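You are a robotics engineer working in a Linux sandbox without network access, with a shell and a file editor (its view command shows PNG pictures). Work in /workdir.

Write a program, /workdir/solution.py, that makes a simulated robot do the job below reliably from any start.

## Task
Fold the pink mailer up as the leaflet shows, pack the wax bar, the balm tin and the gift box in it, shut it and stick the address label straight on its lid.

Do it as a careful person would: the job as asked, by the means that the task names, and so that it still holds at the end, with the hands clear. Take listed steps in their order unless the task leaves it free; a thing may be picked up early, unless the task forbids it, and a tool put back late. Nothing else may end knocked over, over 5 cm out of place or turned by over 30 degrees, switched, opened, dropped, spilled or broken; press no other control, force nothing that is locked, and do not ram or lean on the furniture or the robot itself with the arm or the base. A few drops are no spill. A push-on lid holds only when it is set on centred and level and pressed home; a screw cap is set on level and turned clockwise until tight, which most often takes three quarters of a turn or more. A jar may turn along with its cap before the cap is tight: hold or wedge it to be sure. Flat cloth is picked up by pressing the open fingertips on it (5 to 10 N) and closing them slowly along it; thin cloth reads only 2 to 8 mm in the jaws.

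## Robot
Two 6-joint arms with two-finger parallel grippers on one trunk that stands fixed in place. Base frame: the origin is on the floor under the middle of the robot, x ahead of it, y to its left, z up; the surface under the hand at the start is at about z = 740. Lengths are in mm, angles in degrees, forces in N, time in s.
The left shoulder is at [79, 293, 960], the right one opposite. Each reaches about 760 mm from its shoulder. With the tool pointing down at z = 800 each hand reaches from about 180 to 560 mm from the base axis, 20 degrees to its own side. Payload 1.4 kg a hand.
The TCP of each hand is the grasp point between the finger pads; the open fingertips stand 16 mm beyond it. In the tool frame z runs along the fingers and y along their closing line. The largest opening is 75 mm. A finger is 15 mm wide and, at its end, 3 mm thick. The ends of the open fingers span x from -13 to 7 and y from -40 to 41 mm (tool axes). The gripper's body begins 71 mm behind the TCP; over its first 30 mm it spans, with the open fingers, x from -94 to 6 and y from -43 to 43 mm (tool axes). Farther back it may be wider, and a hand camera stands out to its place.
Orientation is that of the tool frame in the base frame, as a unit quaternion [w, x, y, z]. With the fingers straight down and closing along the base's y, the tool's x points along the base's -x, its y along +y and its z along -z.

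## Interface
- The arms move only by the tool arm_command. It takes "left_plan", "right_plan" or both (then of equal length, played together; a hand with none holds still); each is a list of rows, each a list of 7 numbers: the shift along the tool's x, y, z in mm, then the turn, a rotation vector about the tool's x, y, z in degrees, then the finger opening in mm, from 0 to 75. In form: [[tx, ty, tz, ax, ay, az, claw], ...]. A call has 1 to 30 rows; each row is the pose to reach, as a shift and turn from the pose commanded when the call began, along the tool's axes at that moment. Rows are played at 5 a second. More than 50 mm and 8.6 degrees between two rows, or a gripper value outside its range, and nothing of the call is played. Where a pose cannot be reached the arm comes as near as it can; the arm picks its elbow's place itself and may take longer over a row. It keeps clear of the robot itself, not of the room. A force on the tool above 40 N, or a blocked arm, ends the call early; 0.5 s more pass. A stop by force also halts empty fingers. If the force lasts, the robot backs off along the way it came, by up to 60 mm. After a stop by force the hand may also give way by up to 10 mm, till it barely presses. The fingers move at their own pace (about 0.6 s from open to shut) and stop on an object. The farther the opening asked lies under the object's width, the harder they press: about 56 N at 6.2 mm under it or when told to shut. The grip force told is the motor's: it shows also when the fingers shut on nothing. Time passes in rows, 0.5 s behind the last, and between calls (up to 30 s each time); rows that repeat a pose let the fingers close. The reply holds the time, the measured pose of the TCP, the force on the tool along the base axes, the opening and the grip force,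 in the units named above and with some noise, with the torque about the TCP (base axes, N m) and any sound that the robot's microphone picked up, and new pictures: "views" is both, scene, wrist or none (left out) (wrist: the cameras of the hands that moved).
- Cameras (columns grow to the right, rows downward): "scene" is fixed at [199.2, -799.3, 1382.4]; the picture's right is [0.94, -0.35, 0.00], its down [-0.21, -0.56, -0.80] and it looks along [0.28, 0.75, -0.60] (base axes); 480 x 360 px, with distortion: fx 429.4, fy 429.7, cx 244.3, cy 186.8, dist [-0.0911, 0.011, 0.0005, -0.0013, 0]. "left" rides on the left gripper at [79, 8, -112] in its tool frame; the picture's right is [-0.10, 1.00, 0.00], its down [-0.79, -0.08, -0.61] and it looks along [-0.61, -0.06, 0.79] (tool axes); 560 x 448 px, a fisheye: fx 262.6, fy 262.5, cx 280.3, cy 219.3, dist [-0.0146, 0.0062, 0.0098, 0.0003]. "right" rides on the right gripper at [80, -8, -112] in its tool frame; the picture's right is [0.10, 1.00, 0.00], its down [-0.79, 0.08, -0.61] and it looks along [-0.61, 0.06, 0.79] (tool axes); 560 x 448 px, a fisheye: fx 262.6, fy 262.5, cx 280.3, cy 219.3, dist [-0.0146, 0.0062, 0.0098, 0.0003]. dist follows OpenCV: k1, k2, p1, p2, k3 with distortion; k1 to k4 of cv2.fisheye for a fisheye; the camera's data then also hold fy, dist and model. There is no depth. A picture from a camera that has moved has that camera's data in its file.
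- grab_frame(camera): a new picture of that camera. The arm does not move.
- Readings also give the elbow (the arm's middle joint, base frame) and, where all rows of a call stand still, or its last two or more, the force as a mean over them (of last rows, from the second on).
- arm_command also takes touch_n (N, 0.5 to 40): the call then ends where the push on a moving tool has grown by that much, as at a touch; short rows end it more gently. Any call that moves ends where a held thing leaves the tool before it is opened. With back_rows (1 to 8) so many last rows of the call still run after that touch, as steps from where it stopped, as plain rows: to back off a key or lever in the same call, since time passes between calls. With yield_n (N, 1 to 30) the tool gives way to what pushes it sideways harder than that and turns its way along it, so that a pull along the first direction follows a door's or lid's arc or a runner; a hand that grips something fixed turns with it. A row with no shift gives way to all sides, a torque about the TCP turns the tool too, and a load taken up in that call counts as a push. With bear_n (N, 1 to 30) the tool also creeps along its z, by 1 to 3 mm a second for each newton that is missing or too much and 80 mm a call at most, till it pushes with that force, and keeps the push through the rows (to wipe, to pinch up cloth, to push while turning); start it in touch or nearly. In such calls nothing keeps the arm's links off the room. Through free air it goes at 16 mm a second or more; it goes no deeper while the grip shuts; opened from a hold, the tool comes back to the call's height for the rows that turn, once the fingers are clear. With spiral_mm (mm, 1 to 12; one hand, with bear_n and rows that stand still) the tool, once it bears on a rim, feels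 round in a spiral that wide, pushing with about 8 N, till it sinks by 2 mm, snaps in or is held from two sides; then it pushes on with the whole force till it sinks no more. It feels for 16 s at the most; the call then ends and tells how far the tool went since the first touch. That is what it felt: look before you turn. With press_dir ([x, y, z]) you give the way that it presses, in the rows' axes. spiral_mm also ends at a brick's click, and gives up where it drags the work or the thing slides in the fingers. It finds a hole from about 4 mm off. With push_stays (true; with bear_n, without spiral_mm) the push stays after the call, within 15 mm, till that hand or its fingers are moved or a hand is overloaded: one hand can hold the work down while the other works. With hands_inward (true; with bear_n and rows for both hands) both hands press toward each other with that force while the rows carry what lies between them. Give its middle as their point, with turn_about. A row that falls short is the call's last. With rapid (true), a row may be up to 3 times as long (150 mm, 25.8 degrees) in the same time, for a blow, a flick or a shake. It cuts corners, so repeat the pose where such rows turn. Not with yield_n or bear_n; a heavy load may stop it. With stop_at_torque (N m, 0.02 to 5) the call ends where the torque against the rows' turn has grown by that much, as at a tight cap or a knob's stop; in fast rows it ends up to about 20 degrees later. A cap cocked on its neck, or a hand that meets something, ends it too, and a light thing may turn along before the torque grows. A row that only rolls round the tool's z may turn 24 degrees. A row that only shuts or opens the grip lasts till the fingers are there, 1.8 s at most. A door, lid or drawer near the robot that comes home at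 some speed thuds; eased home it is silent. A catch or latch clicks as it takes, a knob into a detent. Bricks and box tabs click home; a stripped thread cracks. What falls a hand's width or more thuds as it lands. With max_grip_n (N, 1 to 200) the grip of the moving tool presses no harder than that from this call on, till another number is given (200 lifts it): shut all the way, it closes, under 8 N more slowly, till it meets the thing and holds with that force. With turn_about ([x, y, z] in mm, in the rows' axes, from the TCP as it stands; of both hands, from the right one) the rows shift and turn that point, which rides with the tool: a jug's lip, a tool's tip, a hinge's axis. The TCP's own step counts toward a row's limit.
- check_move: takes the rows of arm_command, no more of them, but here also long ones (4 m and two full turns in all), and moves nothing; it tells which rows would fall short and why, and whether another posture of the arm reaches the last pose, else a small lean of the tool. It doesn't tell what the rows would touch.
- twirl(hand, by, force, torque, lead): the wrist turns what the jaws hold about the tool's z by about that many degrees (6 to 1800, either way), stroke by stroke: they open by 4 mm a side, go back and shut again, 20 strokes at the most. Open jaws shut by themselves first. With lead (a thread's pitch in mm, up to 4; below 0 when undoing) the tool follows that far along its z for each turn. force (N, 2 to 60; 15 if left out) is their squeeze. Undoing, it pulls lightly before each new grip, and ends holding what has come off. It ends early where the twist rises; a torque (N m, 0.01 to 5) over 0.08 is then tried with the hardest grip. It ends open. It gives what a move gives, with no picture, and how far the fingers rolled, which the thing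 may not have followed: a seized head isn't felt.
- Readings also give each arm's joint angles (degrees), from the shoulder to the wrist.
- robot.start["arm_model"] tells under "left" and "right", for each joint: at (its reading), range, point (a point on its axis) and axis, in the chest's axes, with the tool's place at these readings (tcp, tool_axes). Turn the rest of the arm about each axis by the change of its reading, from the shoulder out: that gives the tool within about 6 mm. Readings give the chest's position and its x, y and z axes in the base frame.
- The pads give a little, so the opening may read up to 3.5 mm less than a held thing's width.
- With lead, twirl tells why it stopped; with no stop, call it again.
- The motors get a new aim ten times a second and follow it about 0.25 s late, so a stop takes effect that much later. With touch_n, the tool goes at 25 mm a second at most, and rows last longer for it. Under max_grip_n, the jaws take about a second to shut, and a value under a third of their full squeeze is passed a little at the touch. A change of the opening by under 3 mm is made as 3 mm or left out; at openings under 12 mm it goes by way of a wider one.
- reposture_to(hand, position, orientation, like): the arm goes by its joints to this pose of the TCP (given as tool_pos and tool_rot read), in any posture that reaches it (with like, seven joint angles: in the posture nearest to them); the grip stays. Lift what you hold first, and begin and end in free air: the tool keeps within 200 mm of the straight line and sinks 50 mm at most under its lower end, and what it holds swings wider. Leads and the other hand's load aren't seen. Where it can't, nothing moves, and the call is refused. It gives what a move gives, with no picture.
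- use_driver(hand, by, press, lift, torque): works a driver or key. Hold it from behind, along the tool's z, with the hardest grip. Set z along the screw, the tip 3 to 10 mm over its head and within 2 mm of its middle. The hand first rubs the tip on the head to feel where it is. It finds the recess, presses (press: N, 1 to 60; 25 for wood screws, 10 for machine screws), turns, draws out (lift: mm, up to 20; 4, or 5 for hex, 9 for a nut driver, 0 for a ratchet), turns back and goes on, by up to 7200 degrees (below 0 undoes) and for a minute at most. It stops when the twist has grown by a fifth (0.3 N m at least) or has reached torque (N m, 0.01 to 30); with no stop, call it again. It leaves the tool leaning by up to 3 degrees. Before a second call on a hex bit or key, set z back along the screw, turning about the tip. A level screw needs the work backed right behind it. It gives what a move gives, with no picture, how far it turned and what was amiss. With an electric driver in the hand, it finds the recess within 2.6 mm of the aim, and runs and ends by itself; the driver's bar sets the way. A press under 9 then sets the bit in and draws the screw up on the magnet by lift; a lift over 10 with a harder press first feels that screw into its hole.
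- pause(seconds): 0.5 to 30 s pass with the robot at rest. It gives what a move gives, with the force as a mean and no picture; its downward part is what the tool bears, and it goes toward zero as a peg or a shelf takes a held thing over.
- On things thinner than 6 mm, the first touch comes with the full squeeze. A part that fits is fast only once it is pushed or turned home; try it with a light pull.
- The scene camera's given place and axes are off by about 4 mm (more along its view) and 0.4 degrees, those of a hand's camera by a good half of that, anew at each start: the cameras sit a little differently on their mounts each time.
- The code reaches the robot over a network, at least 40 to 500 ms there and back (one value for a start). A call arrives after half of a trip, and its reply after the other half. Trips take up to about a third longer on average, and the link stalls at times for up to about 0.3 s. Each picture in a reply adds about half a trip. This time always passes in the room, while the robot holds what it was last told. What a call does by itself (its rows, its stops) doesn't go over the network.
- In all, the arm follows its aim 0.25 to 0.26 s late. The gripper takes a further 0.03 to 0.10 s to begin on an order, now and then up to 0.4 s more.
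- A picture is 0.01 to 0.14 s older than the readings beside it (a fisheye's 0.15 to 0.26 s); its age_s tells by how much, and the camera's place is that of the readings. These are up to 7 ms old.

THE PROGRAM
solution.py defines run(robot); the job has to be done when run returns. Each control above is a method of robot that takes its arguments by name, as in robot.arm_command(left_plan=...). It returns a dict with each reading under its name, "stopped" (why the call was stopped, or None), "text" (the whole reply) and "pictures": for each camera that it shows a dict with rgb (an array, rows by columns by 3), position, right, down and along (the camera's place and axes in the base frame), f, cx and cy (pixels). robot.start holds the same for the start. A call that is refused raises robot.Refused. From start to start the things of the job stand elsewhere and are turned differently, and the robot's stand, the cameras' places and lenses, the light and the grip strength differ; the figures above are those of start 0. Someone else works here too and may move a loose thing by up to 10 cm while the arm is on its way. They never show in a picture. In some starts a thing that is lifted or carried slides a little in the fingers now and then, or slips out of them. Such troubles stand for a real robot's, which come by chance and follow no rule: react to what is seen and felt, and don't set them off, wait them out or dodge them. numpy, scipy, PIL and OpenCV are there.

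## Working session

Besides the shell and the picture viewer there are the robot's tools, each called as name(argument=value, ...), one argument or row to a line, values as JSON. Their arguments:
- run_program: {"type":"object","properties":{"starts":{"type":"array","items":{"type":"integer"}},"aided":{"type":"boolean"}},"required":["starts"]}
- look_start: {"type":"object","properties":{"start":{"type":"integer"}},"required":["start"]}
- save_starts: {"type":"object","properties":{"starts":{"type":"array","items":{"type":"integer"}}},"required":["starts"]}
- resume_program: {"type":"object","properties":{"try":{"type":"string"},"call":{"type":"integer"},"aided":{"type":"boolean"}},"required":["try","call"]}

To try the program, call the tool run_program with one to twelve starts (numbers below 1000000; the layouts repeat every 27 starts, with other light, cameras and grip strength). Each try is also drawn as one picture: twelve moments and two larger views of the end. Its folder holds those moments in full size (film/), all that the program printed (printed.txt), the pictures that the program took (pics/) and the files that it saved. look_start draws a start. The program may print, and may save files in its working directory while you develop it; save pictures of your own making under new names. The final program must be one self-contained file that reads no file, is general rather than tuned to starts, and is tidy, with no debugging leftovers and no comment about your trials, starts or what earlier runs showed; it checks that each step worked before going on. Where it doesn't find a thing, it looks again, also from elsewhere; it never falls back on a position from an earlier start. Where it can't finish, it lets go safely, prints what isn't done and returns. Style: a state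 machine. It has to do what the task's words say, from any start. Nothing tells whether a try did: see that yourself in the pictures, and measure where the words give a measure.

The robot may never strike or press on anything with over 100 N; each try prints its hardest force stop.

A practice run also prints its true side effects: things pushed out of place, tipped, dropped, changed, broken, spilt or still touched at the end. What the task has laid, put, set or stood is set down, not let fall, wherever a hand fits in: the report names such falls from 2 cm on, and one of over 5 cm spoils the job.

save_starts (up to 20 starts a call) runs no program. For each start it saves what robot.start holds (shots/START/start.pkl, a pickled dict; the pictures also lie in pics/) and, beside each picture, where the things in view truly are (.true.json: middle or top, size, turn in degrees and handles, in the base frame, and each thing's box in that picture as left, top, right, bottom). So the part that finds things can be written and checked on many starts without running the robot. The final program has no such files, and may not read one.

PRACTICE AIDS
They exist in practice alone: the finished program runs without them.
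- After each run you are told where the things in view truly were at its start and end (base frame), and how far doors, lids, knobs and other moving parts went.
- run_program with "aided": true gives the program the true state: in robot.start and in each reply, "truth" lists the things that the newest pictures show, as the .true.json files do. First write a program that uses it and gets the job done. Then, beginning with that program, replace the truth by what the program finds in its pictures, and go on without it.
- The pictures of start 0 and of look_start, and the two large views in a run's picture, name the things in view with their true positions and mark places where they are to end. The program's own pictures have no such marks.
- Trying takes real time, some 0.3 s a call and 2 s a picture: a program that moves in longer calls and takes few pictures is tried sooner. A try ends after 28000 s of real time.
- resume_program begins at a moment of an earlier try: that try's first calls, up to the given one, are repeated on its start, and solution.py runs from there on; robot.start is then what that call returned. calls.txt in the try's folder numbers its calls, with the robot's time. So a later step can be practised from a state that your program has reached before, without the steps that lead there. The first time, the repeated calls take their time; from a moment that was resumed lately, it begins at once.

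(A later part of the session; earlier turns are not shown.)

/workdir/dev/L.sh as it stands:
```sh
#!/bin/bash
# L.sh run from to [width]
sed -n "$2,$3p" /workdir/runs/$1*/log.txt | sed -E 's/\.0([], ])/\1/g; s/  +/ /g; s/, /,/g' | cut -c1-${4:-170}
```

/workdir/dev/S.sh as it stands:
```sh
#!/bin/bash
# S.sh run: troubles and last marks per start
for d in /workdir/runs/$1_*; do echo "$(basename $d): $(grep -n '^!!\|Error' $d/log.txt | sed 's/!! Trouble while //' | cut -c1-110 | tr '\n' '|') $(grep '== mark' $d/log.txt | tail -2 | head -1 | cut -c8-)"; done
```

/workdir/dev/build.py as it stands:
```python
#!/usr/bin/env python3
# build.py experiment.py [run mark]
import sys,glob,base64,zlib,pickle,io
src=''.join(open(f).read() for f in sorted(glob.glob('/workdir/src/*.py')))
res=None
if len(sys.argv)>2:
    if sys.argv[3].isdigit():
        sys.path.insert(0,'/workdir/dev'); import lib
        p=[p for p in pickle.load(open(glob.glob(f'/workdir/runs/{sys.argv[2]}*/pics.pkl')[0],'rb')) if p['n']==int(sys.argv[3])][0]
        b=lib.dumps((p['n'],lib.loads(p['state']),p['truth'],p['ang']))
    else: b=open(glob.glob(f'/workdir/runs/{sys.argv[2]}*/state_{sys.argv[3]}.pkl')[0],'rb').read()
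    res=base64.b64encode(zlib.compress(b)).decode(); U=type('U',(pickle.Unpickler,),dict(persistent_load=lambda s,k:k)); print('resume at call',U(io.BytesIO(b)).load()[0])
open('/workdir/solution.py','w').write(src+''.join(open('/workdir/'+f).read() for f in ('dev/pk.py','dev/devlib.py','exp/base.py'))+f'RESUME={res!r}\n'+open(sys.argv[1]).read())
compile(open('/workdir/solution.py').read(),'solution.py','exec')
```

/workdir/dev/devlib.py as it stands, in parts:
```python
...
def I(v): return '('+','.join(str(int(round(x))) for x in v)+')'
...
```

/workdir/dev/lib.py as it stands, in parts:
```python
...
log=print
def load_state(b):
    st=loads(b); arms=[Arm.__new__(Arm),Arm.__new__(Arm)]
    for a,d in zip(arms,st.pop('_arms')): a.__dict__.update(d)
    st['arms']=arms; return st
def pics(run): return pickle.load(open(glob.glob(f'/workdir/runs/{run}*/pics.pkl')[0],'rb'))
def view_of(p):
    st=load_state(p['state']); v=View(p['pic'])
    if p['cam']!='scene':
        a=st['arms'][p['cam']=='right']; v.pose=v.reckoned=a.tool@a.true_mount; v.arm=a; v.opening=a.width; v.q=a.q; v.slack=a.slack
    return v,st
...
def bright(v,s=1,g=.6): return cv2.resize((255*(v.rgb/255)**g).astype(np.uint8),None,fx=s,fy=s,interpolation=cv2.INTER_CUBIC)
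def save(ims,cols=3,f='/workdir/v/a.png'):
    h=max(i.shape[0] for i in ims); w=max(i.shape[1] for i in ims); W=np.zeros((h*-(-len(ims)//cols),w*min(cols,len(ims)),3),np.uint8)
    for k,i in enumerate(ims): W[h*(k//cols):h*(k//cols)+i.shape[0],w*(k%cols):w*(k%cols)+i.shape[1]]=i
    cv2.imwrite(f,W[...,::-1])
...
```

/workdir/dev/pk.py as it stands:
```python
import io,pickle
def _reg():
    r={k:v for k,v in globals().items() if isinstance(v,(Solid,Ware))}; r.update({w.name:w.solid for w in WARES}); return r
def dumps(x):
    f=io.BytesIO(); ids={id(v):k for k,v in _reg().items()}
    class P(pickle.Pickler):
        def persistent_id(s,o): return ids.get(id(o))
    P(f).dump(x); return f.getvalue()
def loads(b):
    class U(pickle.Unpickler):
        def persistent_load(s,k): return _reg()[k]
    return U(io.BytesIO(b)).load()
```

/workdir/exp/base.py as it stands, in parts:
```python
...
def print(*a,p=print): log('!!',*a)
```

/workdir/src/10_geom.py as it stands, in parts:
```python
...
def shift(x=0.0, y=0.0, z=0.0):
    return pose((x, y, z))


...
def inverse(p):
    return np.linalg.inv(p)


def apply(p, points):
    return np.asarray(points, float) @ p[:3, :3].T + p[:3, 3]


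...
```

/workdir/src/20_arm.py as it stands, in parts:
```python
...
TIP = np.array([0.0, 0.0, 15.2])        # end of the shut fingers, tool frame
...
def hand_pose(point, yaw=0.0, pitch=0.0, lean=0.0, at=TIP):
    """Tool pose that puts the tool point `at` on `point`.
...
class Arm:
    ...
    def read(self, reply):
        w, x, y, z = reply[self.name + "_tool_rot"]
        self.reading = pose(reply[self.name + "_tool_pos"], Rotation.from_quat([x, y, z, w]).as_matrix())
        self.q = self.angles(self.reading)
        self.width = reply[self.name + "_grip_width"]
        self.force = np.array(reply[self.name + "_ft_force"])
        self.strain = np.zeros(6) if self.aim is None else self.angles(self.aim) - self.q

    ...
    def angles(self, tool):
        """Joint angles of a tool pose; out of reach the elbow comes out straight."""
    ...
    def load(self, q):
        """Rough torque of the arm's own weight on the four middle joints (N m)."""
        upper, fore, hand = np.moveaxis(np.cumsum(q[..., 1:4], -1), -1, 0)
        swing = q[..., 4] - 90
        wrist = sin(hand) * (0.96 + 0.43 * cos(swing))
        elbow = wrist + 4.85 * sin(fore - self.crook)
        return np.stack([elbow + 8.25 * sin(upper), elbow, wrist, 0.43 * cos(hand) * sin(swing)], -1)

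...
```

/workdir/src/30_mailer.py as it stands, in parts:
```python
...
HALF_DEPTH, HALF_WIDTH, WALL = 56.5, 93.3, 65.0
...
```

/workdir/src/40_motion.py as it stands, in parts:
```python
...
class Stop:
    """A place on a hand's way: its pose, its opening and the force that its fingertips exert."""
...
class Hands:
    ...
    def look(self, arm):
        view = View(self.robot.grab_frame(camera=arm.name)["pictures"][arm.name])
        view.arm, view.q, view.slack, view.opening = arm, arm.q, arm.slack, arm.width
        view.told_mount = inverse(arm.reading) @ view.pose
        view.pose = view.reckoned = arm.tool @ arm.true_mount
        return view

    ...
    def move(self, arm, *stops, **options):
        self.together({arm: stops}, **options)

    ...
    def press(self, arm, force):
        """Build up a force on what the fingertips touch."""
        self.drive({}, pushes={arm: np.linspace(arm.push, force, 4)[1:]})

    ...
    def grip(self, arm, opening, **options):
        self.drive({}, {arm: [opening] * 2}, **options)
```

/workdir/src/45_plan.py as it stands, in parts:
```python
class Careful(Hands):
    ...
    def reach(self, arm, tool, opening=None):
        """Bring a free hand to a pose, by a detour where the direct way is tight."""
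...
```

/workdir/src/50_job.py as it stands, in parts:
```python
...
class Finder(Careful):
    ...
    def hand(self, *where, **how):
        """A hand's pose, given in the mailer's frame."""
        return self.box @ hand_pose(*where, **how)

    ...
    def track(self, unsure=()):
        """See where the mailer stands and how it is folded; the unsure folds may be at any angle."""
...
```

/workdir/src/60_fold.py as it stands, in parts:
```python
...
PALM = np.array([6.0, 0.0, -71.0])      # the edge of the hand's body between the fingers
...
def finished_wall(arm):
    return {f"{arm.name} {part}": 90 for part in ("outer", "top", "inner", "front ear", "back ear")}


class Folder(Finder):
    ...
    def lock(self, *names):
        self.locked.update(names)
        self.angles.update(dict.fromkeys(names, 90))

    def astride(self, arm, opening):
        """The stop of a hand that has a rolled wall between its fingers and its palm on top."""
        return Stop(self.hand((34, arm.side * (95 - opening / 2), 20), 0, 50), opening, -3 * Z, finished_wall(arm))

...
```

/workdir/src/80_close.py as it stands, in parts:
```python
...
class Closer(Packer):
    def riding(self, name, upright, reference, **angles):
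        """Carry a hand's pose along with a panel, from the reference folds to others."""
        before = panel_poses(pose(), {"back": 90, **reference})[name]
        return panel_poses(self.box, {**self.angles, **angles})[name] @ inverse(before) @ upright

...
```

```bash
cd /workdir && dev/S.sh 114
```

```text
114_start10: 119:rolling the right wall: the tabs do not click home.|139:rolling the right wall: the tabs do not click home.|155:rolling the right wall: the arm was stopped: stopped in row 4 (right hand): the force on the tool passed i|156:!! Not done: rolling the right wall, and the steps after it.|  None 422 t 906.8
114_start11: 16:raising the front wall: the front has slipped off the finger.|150:packing: the balm tin does not lie in its place.|159:packing: the balm tin has gone.|168:packing: the balm tin has gone.|169:!! Not done: packing, and the steps after it.|  None 446 t 1126.2
114_start12: 25:raising the front wall: the front stands at -1 degrees.|37:raising the front wall: the front stands at -0 degrees.|103:standing the walls upright: the front stands at 90 degrees.|133:rolling the left wall: the tabs do not click home.|141:rolling the left wall: the left wall is not between the fingers.|148:rolling the left wall: the left wall is not between the fingers.|149:!! Not done: rolling the left wall, and the steps after it.|  None 366 t 814.3
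114_start6: 200:tucking the flap in: the tuck flap does not come along with the fingers.|227:pressing the lid shut: the lid stands at 84 degrees.|  None 565 t 1386.1
114_start8: 102:rolling the right wall: the arm was stopped: stopped in row 15 (right hand): the force on the tool passed |156:rolling the right wall: the tabs do not click home.|223:rolling the right wall: the tabs do not click home.|224:!! Not done: rolling the right wall, and the steps after it.|  None 360 t 789.9
114_start9: 33:placing the blank: the blank does not come along.|137:rolling the right wall: the tabs do not click home.|156:rolling the right wall: the tabs do not click home.|176:rolling the right wall: the tabs do not click home.|177:!! Not done: rolling the right wall, and the steps after it.|  None 444 t 1064.8
```

```bash
cd /workdir && dev/L.sh 114_start10 104 120 135; echo; dev/L.sh 114_start9 122 137 135; echo; dev/L.sh 114_start8 97 103 135; echo; dev/L.sh 114_start12 100 133 135
```

```text
[290] rolled [419,-4,741] 1 0 back=86 RT=98 RI=41 | r (31,-74,37) (0,3,2) F(0,0,2) w42
[292] squared RI=52 | r (33,-79,21) (-1,-3,1) F(-2,-3,29) w40
 ! 294 stopped in row 8 (right hand): the held thing left the tool; the commanded pose is now the measured one
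[299] pinched [419,-3,741] 1 0 front=87.1 RT=71 RI=110 | r (34,-89,24) (0,0,4) F(0,2,1) w8
[301] 14 | r (37,-89,28) (3,0,8) F(-3,-2,23) w16
[305] eased | l (-15,88,89) (-1,-2,-1) F(2,-1,0) w36 r (34,-92,24) (0,-3,4) F(-4,-3,33) w16
[307] pinched [421,-4,742] 0 0 front=86.5 | r (35,-90,24) (1,-1,4) F(-1,0,2) w8
[309] 20 [421,-7,741] 0 0 front=87.1 RI=101 | r (36,-92,25) (2,-3,5) F(-4,-3,28) w15
[310] eased front=87.7 | r (35,-94,24) (1,-5,4) F(-3,-3,30) w15
[312] pinched [422,-5,742] 0 0 front=87.1 back=86.6 RI=109 | r (36,-90,25) (2,-1,5) F(0,1,-1) w8
[314] 26 [422,-5,741] 0 0 back=86 | r (35,-92,25) (1,-3,5) F(-3,-4,34) w17
[315] eased | r (38,-90,29) (4,-1,9) F(-4,-3,25) w17
[317] pinched [423,-5,742] 0 0 | r (36,-90,25) (2,-1,5) F(-1,-1,0) w8
[319] 26 [423,-5,741] 0 0 back=86.6 | r (36,-93,25) (2,-4,5) F(-6,-5,35) w17
[320] eased | r (38,-91,28) (4,-2,8) F(-4,-2,24) w17
!! Trouble while rolling the right wall: the tabs do not click home.
[332] seen (424,-7,0) [0.4 0.2 0.1] sh0.98 RBE=79/90 RO=46/90 RT=114/70 RI=16/109

[305] upright [395,104,741] -2 0 front=87.7 back=84.9 LT=93 RO=88 RT=5 RI=4 | l (31,95,18) (-22,10,-18) F(0,0,9) w9 r (28,-92,115) (-4,
[306] rolled back=85.5 RFE=90 RT=97 RI=45 | r (34,-73,40) (2,5,5) F(0,0,4) w43
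[308] squared back=85.9 RI=55 | r (34,-71,18) (0,5,-2) F(1,1,25) w40
[312] pinched front=87.1 RT=70 RI=110 | r (35,-80,24) (1,9,4) F(2,6,1) w9
[314] 14 | r (35,-79,25) (1,10,5) F(0,1,17) w16
[318] eased | l (-7,93,76) (1,-1,0) F(1,0,-1) w36 r (34,-82,20) (0,7,0) F(-2,0,27) w16
[320] pinched [397,101,742] -3 0 | r (35,-83,24) (1,6,4) F(1,1,0) w9
[322] 20 [396,100,741] -3 0 | r (36,-85,25) (2,4,5) F(-1,-1,24) w16
[323] eased | r (35,-87,21) (1,2,1) F(-2,0,28) w16
[325] pinched [397,99,742] -3 0 | r (37,-86,24) (3,3,4) F(-1,0,0) w9
[327] 26 [397,98,741] -3 0 | r (37,-88,21) (3,1,1) F(-1,-2,30) w16
[328] eased | r (39,-85,26) (5,4,6) F(-1,-1,21) w16
[330] pinched [398,98,742] -4 0 | r (38,-87,24) (4,2,4) F(0,1,0) w9
[332] 26 [398,98,741] -4 0 | r (37,-88,21) (3,1,1) F(-1,-1,29) w16
[333] eased | r (38,-86,26) (4,3,6) F(0,0,19) w16
!! Trouble while rolling the right wall: the tabs do not click home.

[261] upright [417,-9,741] 3 0 back=85.4 RO=90 RT=-8 RI=-11 | l (34,94,42) (4,3,6) F(-2,2,14) w9 r (26,-96,110) (-5,-4,-7) F(-2,-3,3) w
 ! 262 stops so far: 1,the hardest at 40 N
 ! 262 stopped in row 15 (right hand): the force on the tool passed its limit at 40 N (the readings are from after the stop); the comma
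 ! 263 stops so far: 1,the hardest at 40 N
 ! 264 stops so far: 1,the hardest at 40 N
!! Trouble while rolling the right wall: the arm was stopped: stopped in row 15 (right hand): the force on the tool passed its limit at
 ! 265 stops so far: 1,the hardest at 40 N

[253] gripped [414,-9,741] 1 0 RFE=90 RBE=85 RO=40 | r (-38,-89,43) (-1,1,-1) F(-1,0,2) w2
[254] ('heaved',89) front=87.1 | r (-26,-88,37) (0,2,0) F(-2,-1,4) w2
[260] seen (413,-10,1) [-0.4 -1.3 -0.2] sh0.99 front=90/87 LFE=90/89
!! Trouble while standing the walls upright: the front stands at 90 degrees.
[262] seen (414,-10,0) [-0.1 -1.2 -0.3] sh0.99 
== mark standing_the_walls_upright+ 262 t 603.6
 take_ear (20,) []
[265] gripped | r (-27,-89,36) (-2,1,-1) F(-2,0,0) w2
[266] ('heaved',85) front=82.5 | r (-31,-90,37) (-3,0,-1) F(2,1,-1) w2
[272] seen (413,-11,0) [-0.7 -2. -0.3] sh0.99 front=85/82
[276] shut [414,-9,741] 0 0 back=89.8 RBE=90 RO=17 | r (18,-87,8) (3,3,2) F(2,0,8) w2
[277] firm | r (17,-88,8) (2,2,2) F(0,0,13) w2
[283] seen (414,-10,1) [ 0.4 -1.4 0. ] sh0.99 RO=17/17
== mark leaning_the_lid_back 283 t 647.0
[285] bent [415,-8,741] 0 0 lid=-54 | l (122,46,117) (0,1,-3) F(-4,0,3) w0
[287] leaning [415,-8,742] 0 0 back=90.2 lid=-30 | l (50,45,152) (-1,0,0) F(1,0,0) w0
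[290] seen (416,-9,0) [ 1.5 -0.4 0.1] sh0.99 front=81/82 lid=-31
== mark rolling_the_left_wall 290 t 667.1
[294] upright [414,-8,742] 0 0 LO=90 LT=8 LI=7 | l (30,91,116) (-1,-1,-1) F(-1,1,1) w16
[295] rolled [415,-8,741] 0 0 front=83.7 LT=85 LI=56 | l (30,76,35) (-1,-2,0) F(-2,0,2) w41
[297] squared front=84.2 LT=91 LI=60 | l (33,74,19) (-1,-2,-1) F(1,-2,24) w38
[301] pinched LT=70 LI=110 | l (35,89,23) (1,0,3) F(2,-1,2) w9
[303] 14 LI=104 | l (35,86,24) (1,-3,4) F(-3,2,20) w16
[306] eased [415,-9,741] 0 0 back=82 | l (33,90,19) (-1,1,-1) F(-1,0,27) w16
[308] pinched LI=110 | l (34,88,23) (0,-1,3) F(-1,0,0) w8
[310] 20 LI=108 | l (35,90,23) (1,1,3) F(-1,2,24) w16
[312] eased [415,-9,742] 0 0 | l (33,91,19) (-1,2,-1) F(-3,1,30) w16 r (12,-90,6) (-2,-1,-5) F(0,1,-5) w2
[314] pinched [419,-10,745] 0 2 front=83 LI=111 | l (38,88,26) (4,-1,6) F(0,0,1) w8 r (16,-91,11) (2,-2,1) F(0,0,-4) w2
[316] 26 [419,-9,745] 0 2 LI=106 | l (37,89,21) (3,0,1) F(0,0,28) w16
[319] eased [418,-8,742] 1 1 front=84.3 back=82.4 | l (39,89,25) (5,0,5) F(0,0,19) w16 r (25,-89,21) (11,0,10) F(0,-1,0) w2
[321] pinched [419,-8,742] 0 0 LI=111 | l (38,90,24) (4,1,4) F(1,1,0) w8
[323] 26 [418,-7,742] 0 0 LI=104 | l (36,88,20) (2,-1,0) F(0,1,28) w16
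[326] eased [419,-7,742] 0 0 RFE=83 | l (39,88,25) (5,-1,5) F(1,0,18) w16 r (28,-87,22) (13,2,11) F(1,0,0) w2
!! Trouble while rolling the left wall: the tabs do not click home.
```

```bash
cd /workdir && sed -n 1,94p dev/devlib.py | cut -c1-200
```

```text
# ---- development only
import pickle, base64, zlib, time, traceback, json
np.set_printoptions(precision=1,suppress=True,linewidth=220)
_LOG=open('log.txt','w')
def log(*a,print=print):
    print(*[round(float(x),2) if isinstance(x,(float,np.floating)) else x for x in a],file=_LOG,flush=True)
NAMES={'front wall':'front','back wall':'back','lid':'lid','tuck flap':'tuck'}
for _s in('left','right'):
    for _a,_b in(('front ear',)*2,('back ear',)*2,('lid wing','wing'),('outer wall','outer'),('wall top','top'),('inner wall','inner')): NAMES[f'{_s} {_a}']=f'{_s} {_b}'
class Rec:
    def __init__(s,robot,n=0):
        s.r=robot; s.start=robot.start; s.Refused=robot.Refused; s.n=n; s.truth={}; s.ang={}; s.job=None; s.fresh=[]; s.take(robot.start); s.pics=[]
    def take(s,r):
        s.fresh=[]
        for t in r.get('truth',[]):
            s.truth[t['name']]=t; k=NAMES.get(t['name'][12:])
            if k: s.ang[k]=t['now']; s.fresh.append(k)
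        for w in('front','back'):
            for k in [k for k in s.fresh if k.endswith(w+' ear')][:1]:
                if w not in s.fresh:
                    a=np.array(s.truth['pink mailer '+k]['axis'])*(1 if k[0]=='l' else -1); s.ang[w]=float(atan2(abs(a[2]),np.sign(a[0])*np.hypot(a[0],a[1]))); s.fresh.append(w); s.truth.pop(f'pink ma
    def __getattr__(s,n):
        def f(**kw):
            try: r=getattr(s.r,n)(**kw)
            finally: s.n+=1
            s.take(r)
            for l in r['text'].split('\n'):
                if l and not l.startswith(('clock','left_','right_','chest','taken')) and 'joints allow' not in l: log('  !',s.n,l)
            for c,p in r['pictures'].items():
                j=s.job
                s.pics.append(dict(n=s.n,cam=c,pic=p,truth=dict(s.truth),ang=dict(s.ang),fresh=s.fresh,state=j and dumps(state_of(j))))
            return r
        return f
def state_of(j):
    d={k:v for k,v in j.__dict__.items() if k not in('robot','left','right','arms','reply','interrupted')}
    d['_arms']=[dict(a.__dict__) for a in j.arms]; return d
def mark(j,name):
    import os
    while os.path.exists(f'state_{name}.pkl'): name+='+'
    open(f'state_{name}.pkl','wb').write(dumps((j.robot.n,state_of(j),j.robot.truth,j.robot.ang))); log('== mark',name,j.robot.n,'t',j.reply.get('clock'))
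def short(k): return ''.join(w[0].upper() for w in k.split()) if ' ' in k else k
def show(j,tag='',pic=None):
    r=j.robot
    for c in (pic or '').split(): r.grab_frame(camera=c)
    m=r.truth.get('pink mailer',{}); B=inverse(j.box)
    log(f'[{r.n}]',tag,m.get('centre'),m.get('yaw',-90)+90,m.get('tilt'),' '.join(f'{short(k)}={r.ang[k]:.0f}' for k in PANELS if k in r.fresh and abs(r.ang[k])>.5),
        '|',*[x for a in j.arms if moved(a) for x in (a.name[0],apply(B@a.tool,TIP),apply(B@a.tool,TIP)-apply(B@a.goal,TIP),'F',B[:3,:3]@a.force,f'w{a.width}')])
def run(robot):
    t0=time.time()
    if RESUME:
        n,st,truth,ang=loads(zlib.decompress(base64.b64decode(RESUME))); rec=Rec(robot,n); rec.truth={**truth,**rec.truth}; rec.ang={**ang,**rec.ang}
        j=Job.__new__(Job); j.arms=[Arm.__new__(Arm),Arm.__new__(Arm)]; j.left,j.right=j.arms
        for a,d in zip(j.arms,st.pop('_arms')): a.__dict__.update(d)
        j.__dict__.update(st); j.robot=rec; j.reply=robot.start
    else:
        rec=Rec(robot); j=Job(rec)
    rec.job=j
    try: experiment(j)
    except Exception: log("".join([l for l in traceback.format_exc().splitlines(True) if "~~" not in l and "^^" not in l][-5:])); print("CRASH")
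    mark(j,'end'); log('real',time.time()-t0,'cpu',time.process_time(),'pics',len(rec.pics))
    pickle.dump(rec.pics,open('pics.pkl','wb'))
_LAST={}; DRY=0
def moved(a):
    p=np.r_[apply(a.tool,TIP),a.aim[:3,3],a.width]; m=np.abs(p-_LAST.get(a.name,0)).max()>1.5
    if m: _LAST[a.name]=p
    return m
class Aided:
    """truth in place of the tracker"""
    verbose=1; clicks=0
    def roomiest(j,arm,way,*ch,**kw):
        try: b=super().roomiest(arm,way,*ch,**kw)
        except Trouble:
            for c in list(itertools.product(*ch))[:2]: log('   ',c,why(j,arm,way(*c)))
            raise
        w=why(j,arm,way(*b)); nm=way.__qualname__.split('.')[1]
        if (w and w[0][0]<6) or (nm!='reach' and b!=tuple(c[0] for c in ch)): log('   ',nm,b,w)
        return b
    def observe(j,*arms,tag=''):
        r=j.robot; seen={}
        for a in arms:
            j.look(a); seen.update({k:t for n,t in r.truth.items() for k in [NAMES.get(n[12:])] if k in r.fresh})
        if not arms: seen={k:t for n,t in r.truth.items() for k in [NAMES.get(n[12:])] if k in r.fresh}
        j.angles.update({k:t['now'] for k,t in seen.items()})
        j.angles.update({k:r.ang[k] for k in('front','back')})
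        for k,t in seen.items():
            par=PANELS[k][0]
            if par not in seen and par[-5:]=='outer' and len(seen)>2:
                B=true_box({n:u for n,u in seen.items() if not(n.startswith(par[:-5]) and n[-3:] in('top','ner'))},j.angles); q=apply(inverse(B),t['pivot'])
                j.angles[par]=r.ang[par]=atan2(q[2]-1.5,abs(q[1])-93.3); log('  (derived',par,j.angles[par])
        if not hasattr(j,'gauge'): j.gauge=j.box0@inverse(true_box({NAMES[n[12:]]:t for n,t in j.true0.items() if n[12:] in NAMES},{}))
        if len(seen)>2: j.box=j.gauge@true_box(seen,j.angles)
        log(f'[{r.n}] seen',tag,j.box[:2,3],heading(j.box),' '.join(f'{short(k)}={j.angles[k]:.0f}' for k in PANELS if (k in seen or k in('front','back')) and abs(j.angles[k])>.5))
    def true_at(j,name):
        t=j.robot.truth[name]; return j.gauge@on_table(*t['centre'][:2],t['yaw'],t['foot_top_z'][0])
```

```bash
cd /workdir && cat > dev/t66.py <<'E'
exec(open('/workdir/dev/lib.py').read())
for run in sys.argv[1:]:
  for d in sorted(glob.glob(f'/workdir/runs/{run}*')):
    L=open(d+'/log.txt').read().splitlines(); P=None; k=0
    for i,l in enumerate(L):
        m=re.match(r'\[(\d+)\] squared',l)
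        if not m: continue
        P=P or {p['n']:p for p in pickle.load(open(d+'/pics.pkl','rb'))}
        ns=[int(re.match(r'\[(\d+)',x).group(1)) for x in L[i:i+6] if re.match(r'\[\d+\] (squared|pinched|14)',x)][:3]
        st=load_state(P[ns[0]]['state']); s='right' if 'left inner' in st['locked'] else 'left'
        click=sum(x.count('click') for x in L[i:i+7] if 'heard' in x); k+=1
        if k>2: break
        print(d[-11:],s[0],click,*[' '.join(f"{P[n]['ang'][a]:.1f}"+('' if a in P[n]['fresh'] else '?') for a in('front','back',s+' outer',s+' top',s+' inner'))+' |' for n in ns[1:] if n in P])
E
python3 dev/t66.py 102 111 113 114
```

```text
Traceback (most recent call last):
  File "/workdir/dev/t66.py", line 10, in <module>
    st=load_state(P[ns[0]]['state']); s='right' if 'left inner' in st['locked'] else 'left'
                  ~^^^^^^^
KeyError: 285
```

```bash
cd /workdir && sed -n 95,140p dev/devlib.py | cut -c1-220 | grep -n -A22 "def note"
```

```text
3:    def note(j,tag=''):
4-        tag=I(tag) if isinstance(tag,tuple) and not isinstance(tag[0],str) else tag
5-        r=j.robot; B=inverse(j.box); last=_LAST.setdefault('ang',{}); ch=[k for k in PANELS if k in r.fresh and abs(r.ang[k]-last.get(k,0))>(.35 if k in('front','back') else 2)]; last.update({k:r.ang[k] for k in ch})
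6-        m=r.truth.get('pink mailer',{}); m=(m.get('centre'),m.get('yaw',-90)+90,m.get('tilt'))
7-        log(f'[{r.n}]',tag,*(m if m!=_LAST.get('m') else ()),' '.join(f'{short(k)}={r.ang[k]:.{int(k in ("front","back"))}f}' for k in ch),'|',
8-            *[x for a in j.arms if moved(a) for x in (a.name[0],I(apply(B@a.tool,TIP)),I(apply(B@a.tool,TIP)-apply(B@a.goal,TIP)),'F'+I(B[:3,:3]@a.force),f'w{a.width:.0f}')]); _LAST['m']=m
9-        for w in WARES:
10-            t=r.truth.get(w.name)
11-            if t and m[0] is not None:
12-                p=apply(inverse(on_table(*m[0][:2],m[1])),t['centre'])
13-                if np.abs(p[:2]).max()<80 and p[2]<30 and np.abs(p-_LAST.get(w.name,999)).max()>2.5: _LAST[w.name]=p; log('      ware',w.name[:4],I(p),t['tilt'])
14-def I(v): return '('+','.join(str(int(round(x))) for x in v)+')'
15-def true_box(seen,angles):
16-    P=panel_poses(pose(),angles); a=[];b=[]
17-    for k,t in seen.items():
18-        _,p,ax,o=PANELS[k]; p=p.copy()
19-        if 'ear' in k: p[0]=89*np.sign(o[0,0])
20-        if 'wing' in k: p[0]=175
21-        a.append(apply(P[k],p)[:2]); b.append(t['pivot'][:2])
22-    a,b=np.array(a)@[1,1j],np.array(b)@[1,1j]; w=np.sum((b-b.mean())*np.conj(a-a.mean())); w/=abs(w); c=b.mean()-w*a.mean()
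23-    return on_table(c.real,c.imag,np.angle(w,deg=True))
24-def why(j,arm,stops):
25-    an=dict(j.angles); op=arm.opening; o=j.other(arm); out=[]
```

```bash
cd /workdir && cat > exp/x.py <<'E'
def exact(j,tag,s='right'):
    r=j.robot; a=j.right if s=='right' else j.left; B=inverse(j.box)
    log(f'[{r.n}]',tag,' '.join(f"{r.ang[k]:.1f}"+('' if k in r.fresh else '?') for k in('front','back',s+' front ear',s+' back ear',s+' outer',s+' top',s+' inner')),I(apply(B@a.tool,TIP)),f'w{a.width:.0f}')
def experiment(j):
    j.angles.update(finished_wall(j.right)); j.lock('right outer'); j.track()
    a=j.right; exact(j,'start')
    t=j.hand((0,-88,72),70,15)
    j.reach(a,shift(z=30)@t,0); j.move(a,t,stride=5); exact(j,'at')
    for f in (3,6,10,15,22,0):
        j.press(a,-f*Z); exact(j,f)
    j.look(j.left)
    j.move(a,shift(z=30)@t); exact(j,'off')
E
python3 dev/build.py exp/x.py 114_start9 rolling_the_right_wall+; grep -n "mark rolling_the_right_wall+ " -B2 runs/114_start9/log.txt | cut -c1-150; sed -n 1,48p src/30_mailer.py
```

```text
resume at call 345
137-!! Trouble while rolling the right wall: the tabs do not click home.
138-[345] seen (399,98,-4) [1.2 0.1 0.1] sh0.97 RO=46/90 RT=1/70 RI=1/109
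139:== mark rolling_the_right_wall+ 345 t 854.6

# ---------------------------------------------------------------- the mailer
# Its frame lies on the table under the middle of its floor: x runs from the
# front wall to the lid, y to the left. Outlines are those of the flat blank.

CARD = 3.0
HALF_DEPTH, HALF_WIDTH, WALL = 56.5, 93.3, 65.0
LID_DEPTH, LID_HALF_WIDTH, WING = 109.1, 81.8, 55.7
EAR, EAR_AT, SIDE_FLAP = 51.7, 90.0, 133.9
SIDES = {1: "left", -1: "right"}


def _panels():
    """name -> (parent, point on the crease, crease axis, outline)."""
    def whole(half):
        return half + [(x, -y) for x, y in half[::-1]]

    rim = HALF_DEPTH + WALL
    lip = rim + LID_DEPTH
    table = {
        "floor": (None, (0, 0), Z, whole([(-HALF_DEPTH, HALF_WIDTH), (HALF_DEPTH, HALF_WIDTH)])),
        "front": ("floor", (-HALF_DEPTH, 0), Y,
                  whole([(-111, 2.5), (-114, 8), (-rim, 10.5), (-rim, EAR_AT), (-HALF_DEPTH, EAR_AT)])),
        "back": ("floor", (HALF_DEPTH, 0), -Y, whole([(HALF_DEPTH, EAR_AT), (rim, EAR_AT)])),
        "lid": ("back", (rim, 0), -Y, whole([(rim, LID_HALF_WIDTH), (lip, LID_HALF_WIDTH)])),
        "tuck": ("lid", (lip, 0), -Y, whole([(lip, 77.4), (270, 77.1), (279, 74.3), (286, 67), (289, 58)])),
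    }
    ear = [(58.8, EAR_AT), (59.1, 137.9), (62.6, 141.7), (102.9, 141.7), (117.1, 117), (119.3, EAR_AT)]
    wing = [(123.6, LID_HALF_WIDTH), (124.8, 89), (128.8, 100), (137.3, 112.3), (150.3, 124.6),
            (169.8, 137.5), (204.1, 137.5), (223.7, LID_HALF_WIDTH)]
    for side, name in SIDES.items():
        for part, parent, outline in [
            ("front ear", "front", [(-x, y) for x, y in ear[::-1]]),
            ("back ear", "back", ear),
            ("wing", "lid", wing),
            ("outer", "floor", [(-57.8, HALF_WIDTH), (-57.8, 158.3), (57.8, 158.3), (57.8, HALF_WIDTH)]),
            ("top", name + " outer", [(-54, 158.3), (-53.8, 165.2), (53.8, 165.2), (54, 158.3)]),
            ("inner", name + " top", [(-53.8, 165.2), (-50.9, 227.2), (50.9, 227.2), (53.8, 165.2)]),
        ]:
            table[f"{name} {part}"] = (parent, (0, side * outline[0][1]), side * X,
                                       [(x, side * y) for x, y in outline][::side])
    return {name: (parent, np.r_[point, CARD / 2], axis, np.array([(x, y, CARD / 2) for x, y in outline]))
            for name, (parent, point, axis, outline) in table.items()}


PANELS = _panels()
```

resume_program(
  try="114_start9",
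  call=345,
  aided=true,
)

```text
start 9: the program ran to its end; ended at 876 s after 12 calls; force stops 0; side effects: none; picture: runs/115_start9/film.png
truly, at the start (base frame, mm): pink mailer middle [339.0, 42.0, 741.0], turned -107.0 degrees; wax bar middle [400.0, 388.0, 753.0], turned -87.0 degrees; pink mailer inside top [342.0, 41.0, 743.0], turned -107.0 degrees; balm tin middle [313.0, 378.0, 753.0], turned -76.0 degrees; gift box middle [488.0, 397.0, 753.0], turned -80.0 degrees; address label middle [394.0, -275.0, 815.0], turned -64.0 degrees; pink mailer front wall middle [254.0, 68.0, 741.0], turned to 0.0 degrees (shut 90.0, open 0.0); pink mailer right front ear middle [222.0, -43.0, 741.0], turned to -0.0 degrees (shut 90.0, open 0.0); pink mailer right outer wall middle [302.0, -78.0, 741.0], turned to -0.0 degrees (shut 90.0, open 0.0); pink mailer right wall top middle [292.0, -113.0, 741.0], turned to 0.0 degrees (shut 90.0, open 0.0); pink mailer right inner wall middle [282.0, -147.0, 741.0], turned to 0.0 degrees (shut 90.0, open 0.0); pink mailer back wall middle [424.0, 17.0, 741.0], turned to -0.0 degrees (shut 90.0, open 0.0); pink mailer right back ear middle [389.0, -93.0, 741.0], turned to 0.0 degrees (shut 90.0, open 0.0); pink mailer left front ear middle [288.0, 178.0, 741.0], turned to -0.0 degrees (shut 90.0, open 0.0); pink mailer left outer wall middle [375.0, 163.0, 741.0], turned to -0.0 degrees (shut 90.0, open 0.0); pink mailer left wall top middle [385.0, 197.0, 741.0], turned to 0.0 degrees (shut 90.0, open 0.0)
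truly, at the end (base frame, mm): pink mailer middle [398.0, 98.0, 741.0], turned -93.0 degrees; wax bar middle [400.0, 388.0, 753.0], turned -87.0 degrees; pink mailer inside top [402.0, 98.0, 743.0], turned -93.0 degrees; balm tin middle [313.0, 378.0, 753.0], turned -76.0 degrees; gift box middle [488.0, 397.0, 753.0], turned -80.0 degrees; address label middle [394.0, -275.0, 815.0], turned -64.0 degrees; pink mailer right wall top middle [392.0, 8.0, 808.0], turned to 69.7 degrees (shut 90.0, open 0.0); pink mailer right inner wall middle [393.0, 12.0, 777.0], turned to 108.4 degrees (shut 90.0, open 0.0); pink mailer right outer wall middle [392.0, 5.0, 774.0], turned to 89.8 degrees (shut 90.0, open 0.0); pink mailer right back ear middle [426.0, 6.0, 774.0], turned to 89.5 degrees (shut 90.0, open 0.0); pink mailer right lid wing middle [482.0, -13.0, 853.0], turned to 0.1 degrees (shut 90.0, open 0.0); pink mailer lid middle [488.0, 93.0, 853.0], turned to -29.0 degrees (shut 90.0, open 0.0); pink mailer front wall middle [340.0, 102.0, 774.0], turned to 87.6 degrees (shut 90.0, open 0.0); pink mailer back wall middle [456.0, 95.0, 774.0], turned to 86.2 degrees (shut 90.0, open 0.0); pink mailer left wall top middle [403.0, 188.0, 806.0], turned to 92.1 degrees (shut 90.0, open 0.0); pink mailer left lid wing middle [495.0, 199.0, 853.0], turned to 0.3 degrees (shut 90.0, open 0.0)
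truly, parts that move: pink mailer front wall turns from 90 (shut) to 0 (open) degrees: 0 at the start, 0 to 147 on the way, 87.6 at the end; pink mailer right front ear turns from 90 (shut) to 0 (open) degrees: -0 at the start, -27.9 to 141.9 on the way, 89.5 at the end; pink mailer right outer wall turns from 90 (shut) to 0 (open) degrees: -0 at the start, -0 to 95.2 on the way, 89.8 at the end; pink mailer right wall top turns from 90 (shut) to 0 (open) degrees: 0 at the start, 0 to 97.7 on the way, 69.7 at the end; pink mailer right inner wall turns from 90 (shut) to 0 (open) degrees: 0 at the start, 0 to 109.8 on the way, 108.4 at the end; pink mailer back wall turns from 90 (shut) to 0 (open) degrees: -0 at the start, -0 to 89.5 on the way, 86.2 at the end; pink mailer right back ear turns from 90 (shut) to 0 (open) degrees: 0 at the start, 0 to 140.6 on the way, 89.5 at the end; pink mailer left front ear turns from 90 (shut) to 0 (open) degrees: -0 at the start, -27.9 to 133.6 on the way, 89.5 at the end
```

```bash
cd /workdir && dev/L.sh 115 1 30; python3 - <<'E'
exec(open('/workdir/dev/lib.py').read())
P=pics('115'); save([bright(view_of(p)[0],3)[250:900,450:1250] for p in (P[0],P[-1])],2)
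E
```

```text
[347] seen (400,98,-4) [ 1. 0.6 -0.1] sh0.99 front=88/88 back=87 lid=-29 LFE=90/90 LBE=90 LO=90/90 LT=90/92 LI=90/87 RFE=90/90 RBE=90 RO=90/90 RT=74/70 RI=90/109
[347] start 87.7 86.0? 89.5 89.5? 89.8 69.6 108.8 (-34,-153,174) w75
[349] at 87.4 86.2 89.5 89.5 89.8 69.6 108.8 (0,-89,71) w0
[350] 3 87.5 86.2 89.5 89.5 89.8 69.6 108.7 (1,-88,69) w0
[351] 6 87.5 86.2 89.5 89.5 89.8 69.7 108.6 (1,-88,69) w0
[352] 10 87.5 86.2 89.5 89.5 89.8 69.9 108.4 (0,-88,69) w0
[353] 15 87.5 86.2 89.5 89.5 89.8 70 108.2 (1,-88,70) w0
[354] 22 87.6 86.2 89.5 89.5 89.8 70.2 108.1 (-1,-89,68) w0
[355] 0 87.6 86.2 89.5 89.5 89.8 69.7 108.4 (2,-85,77) w0
[357] off 87.6 86.2 89.5 89.5 89.8 69.7 108.4 (0,-86,105) w0
== mark end 357 t 875.5
real 22.38 cpu 2.71 pics 3
```

View /workdir/v/a.png

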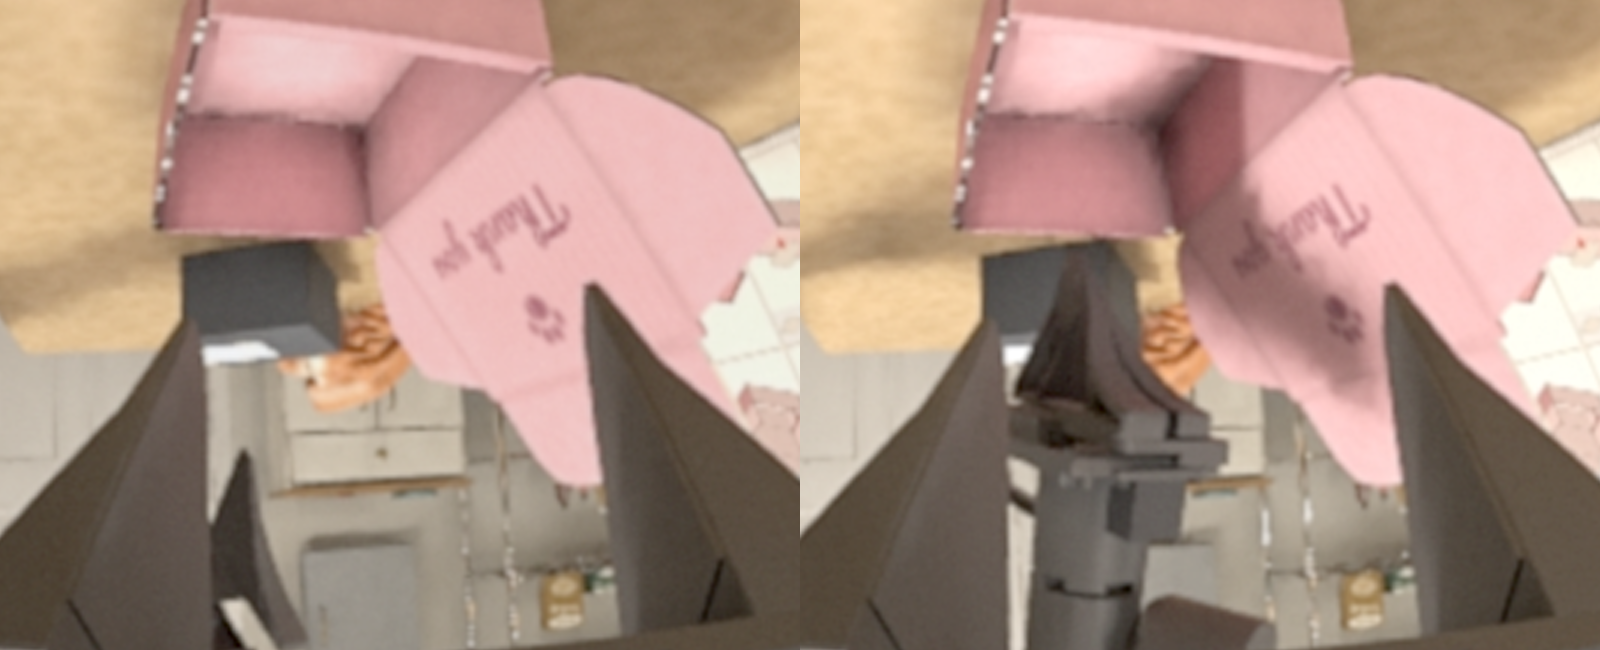

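```bash
cd /workdir && python3 - <<'E'
s=open('exp/x.py').read()
s=s[:s.index("    t=j.hand")]+'''    j.angles.update(finished_wall(j.right))
    st=j.astride(a,24); j.reach(a,shift(z=70)@st.tool,24); a.contact=PALM; j.move(a,st,j.astride(a,14),stride=5); exact(j,'astride')
    for f in (10,20):
        j.press(a,-f*Z); exact(j,f)
        j.grip(a,0,max_grip_n=15+f); exact(j,'pinch')
        j.grip(a,16); exact(j,'open')
        if j.clicks: return
    j.press(a,-3*Z)
    l=j.left; t=j.hand((50,40,90),-90,40)
    t=j.riding('lid',hand_pose((HALF_DEPTH,60,90),-90,70),{})
    j.reach(l,t@shift(z=-90),40); j.move(l,t,stride=8); j.move(l,Stop(shift(x=-22)@t,push=(-2,0,0)),stride=4); exact(j,'back pushed')
    for f in (3,14):
        j.press(a,-f*Z); exact(j,f)
        j.grip(a,0,max_grip_n=45); exact(j,'pinch')
        j.grip(a,16); exact(j,'open')
'''
open('exp/x.py','w').write(s)
E
python3 dev/build.py exp/x.py 114_start9 rolling_the_right_wall+
```

```text
resume at call 345
```

resume_program(
  try="114_start9",
  call=345,
  aided=true,
)

```text
start 9: the program ran to its end; ended at 870 s after 7 calls; force stops 0; side effects: order box right roll is still touched; picture: runs/116_start9/film.png
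truly, at the start (base frame, mm): pink mailer middle [339.0, 42.0, 741.0], turned -107.0 degrees; wax bar middle [400.0, 388.0, 753.0], turned -87.0 degrees; pink mailer inside top [342.0, 41.0, 743.0], turned -107.0 degrees; balm tin middle [313.0, 378.0, 753.0], turned -76.0 degrees; gift box middle [488.0, 397.0, 753.0], turned -80.0 degrees; address label middle [394.0, -275.0, 815.0], turned -64.0 degrees; pink mailer front wall middle [254.0, 68.0, 741.0], turned to 0.0 degrees (shut 90.0, open 0.0); pink mailer right front ear middle [222.0, -43.0, 741.0], turned to -0.0 degrees (shut 90.0, open 0.0); pink mailer right outer wall middle [302.0, -78.0, 741.0], turned to -0.0 degrees (shut 90.0, open 0.0); pink mailer right wall top middle [292.0, -113.0, 741.0], turned to 0.0 degrees (shut 90.0, open 0.0); pink mailer right inner wall middle [282.0, -147.0, 741.0], turned to 0.0 degrees (shut 90.0, open 0.0); pink mailer back wall middle [424.0, 17.0, 741.0], turned to -0.0 degrees (shut 90.0, open 0.0); pink mailer right back ear middle [389.0, -93.0, 741.0], turned to 0.0 degrees (shut 90.0, open 0.0); pink mailer left front ear middle [288.0, 178.0, 741.0], turned to -0.0 degrees (shut 90.0, open 0.0); pink mailer left outer wall middle [375.0, 163.0, 741.0], turned to -0.0 degrees (shut 90.0, open 0.0); pink mailer left wall top middle [385.0, 197.0, 741.0], turned to 0.0 degrees (shut 90.0, open 0.0)
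truly, at the end (base frame, mm): pink mailer middle [403.0, 104.0, 746.0], turned -94.0 degrees; wax bar middle [400.0, 388.0, 753.0], turned -87.0 degrees; pink mailer inside top [407.0, 103.0, 748.0], turned -94.0 degrees; balm tin middle [313.0, 378.0, 753.0], turned -76.0 degrees; gift box middle [488.0, 397.0, 753.0], turned -80.0 degrees; address label middle [394.0, -275.0, 815.0], turned -64.0 degrees; pink mailer right back ear middle [428.0, 10.0, 773.0], turned to 89.5 degrees (shut 90.0, open 0.0); pink mailer right inner wall middle [396.0, 15.0, 775.0], turned to 89.6 degrees (shut 90.0, open 0.0); pink mailer right outer wall middle [396.0, 9.0, 774.0], turned to 89.6 degrees (shut 90.0, open 0.0); pink mailer right wall top middle [396.0, 10.0, 807.0], turned to 90.8 degrees (shut 90.0, open 0.0); pink mailer right front ear middle [364.0, 15.0, 773.0], turned to 89.5 degrees (shut 90.0, open 0.0); pink mailer back wall middle [460.0, 98.0, 779.0], turned to 88.7 degrees (shut 90.0, open 0.0); pink mailer right lid wing middle [480.0, -14.0, 853.0], turned to 0.1 degrees (shut 90.0, open 0.0); pink mailer front wall middle [346.0, 106.0, 778.0], turned to 88.8 degrees (shut 90.0, open 0.0); pink mailer left wall top middle [409.0, 190.0, 816.0], turned to 92.1 degrees (shut 90.0, open 0.0); pink mailer lid middle [488.0, 92.0, 859.0], turned to -28.8 degrees (shut 90.0, open 0.0)
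truly, parts that move: pink mailer front wall turns from 90 (shut) to 0 (open) degrees: 0 at the start, 0 to 88.8 on the way, 88.8 at the end; pink mailer right front ear turns from 90 (shut) to 0 (open) degrees: -0 at the start, -0 to 89.5 on the way, 89.5 at the end; pink mailer right outer wall turns from 90 (shut) to 0 (open) degrees: -0 at the start, -0 to 89.9 on the way, 89.6 at the end; pink mailer right wall top turns from 90 (shut) to 0 (open) degrees: 0 at the start, 0 to 90.8 on the way, 90.8 at the end; pink mailer right inner wall turns from 90 (shut) to 0 (open) degrees: 0 at the start, 0 to 108.8 on the way, 89.6 at the end; pink mailer back wall turns from 90 (shut) to 0 (open) degrees: -0 at the start, -0 to 88.7 on the way, 88.7 at the end; pink mailer right back ear turns from 90 (shut) to 0 (open) degrees: 0 at the start, 0 to 89.5 on the way, 89.5 at the end; pink mailer left front ear turns from 90 (shut) to 0 (open) degrees: -0 at the start, -0 to -0 on the way, -0 at the end
```

```bash
cd /workdir && dev/L.sh 116 2 30; grep -A9 "mark rolling_the_left_wall " runs/113_start7/log.txt | cut -c1-90
```

```text
[347] start 87.7? 86 89.5? 89.5 89.8 69.6 108.8 (-34,-153,174) w75
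[349] astride 87.5 86.2 89.5? 89.5 89.8 69.7 108.5 (32,-82,24) w16
[350] 10 87.5 86.2 89.5? 89.5 89.8 69.9 108.3 (33,-80,25) w16
[351] pinch 87.3 86.2 89.5? 89.5 89.9 72.9 107.3 (33,-82,25) w9
 ! 352 heard: click,click
[352] open 88.8 88.6 89.5? 89.5 89.6 90.8 89.6 (33,-82,23) w16
== mark end 352 t 870.2
real 18.8 cpu 2.03 pics 2
== mark rolling_the_left_wall 291 t 780.8
[295] upright front=84.3 LO=90 LT=7 LI=6 | l (31,91,116) (-1,-1,-1) F(-2,2,0) w19
[296] rolled [416.0, -9.0, 741.0] 0.0 0 front=84.9 LFE=90 LT=95 LI=44 | l (32,74,36) (0,-3
[298] squared front=86.0 LT=97 LI=57 | l (33,74,17) (-1,-2,-3) F(1,-2,25) w36
[302] pinched LT=70 LI=110 | l (35,88,22) (1,-1,2) F(2,-3,1) w9
[304] 14  | l (37,87,23) (3,-2,3) F(-1,0,18) w16
[307] pinched [422.0, -8.0, 747.0] 1.0 5 front=80.8 back=85.6 LT=76 LI=104 | l (38,89,26) 
  ! 308 heard: click, click
[309] 20 [423.0, -8.0, 749.0] 1.0 6 front=82.4 LT=92 LI=89 | l (42,89,24) (8,0,4) F(2,-2,2
[318] seen (407,-3,0) [ 0.3 -1.5 -0.1] sh0.97 front=87/88 LO=90/90 LT=90/92 LI=90/89 RBE=7
```

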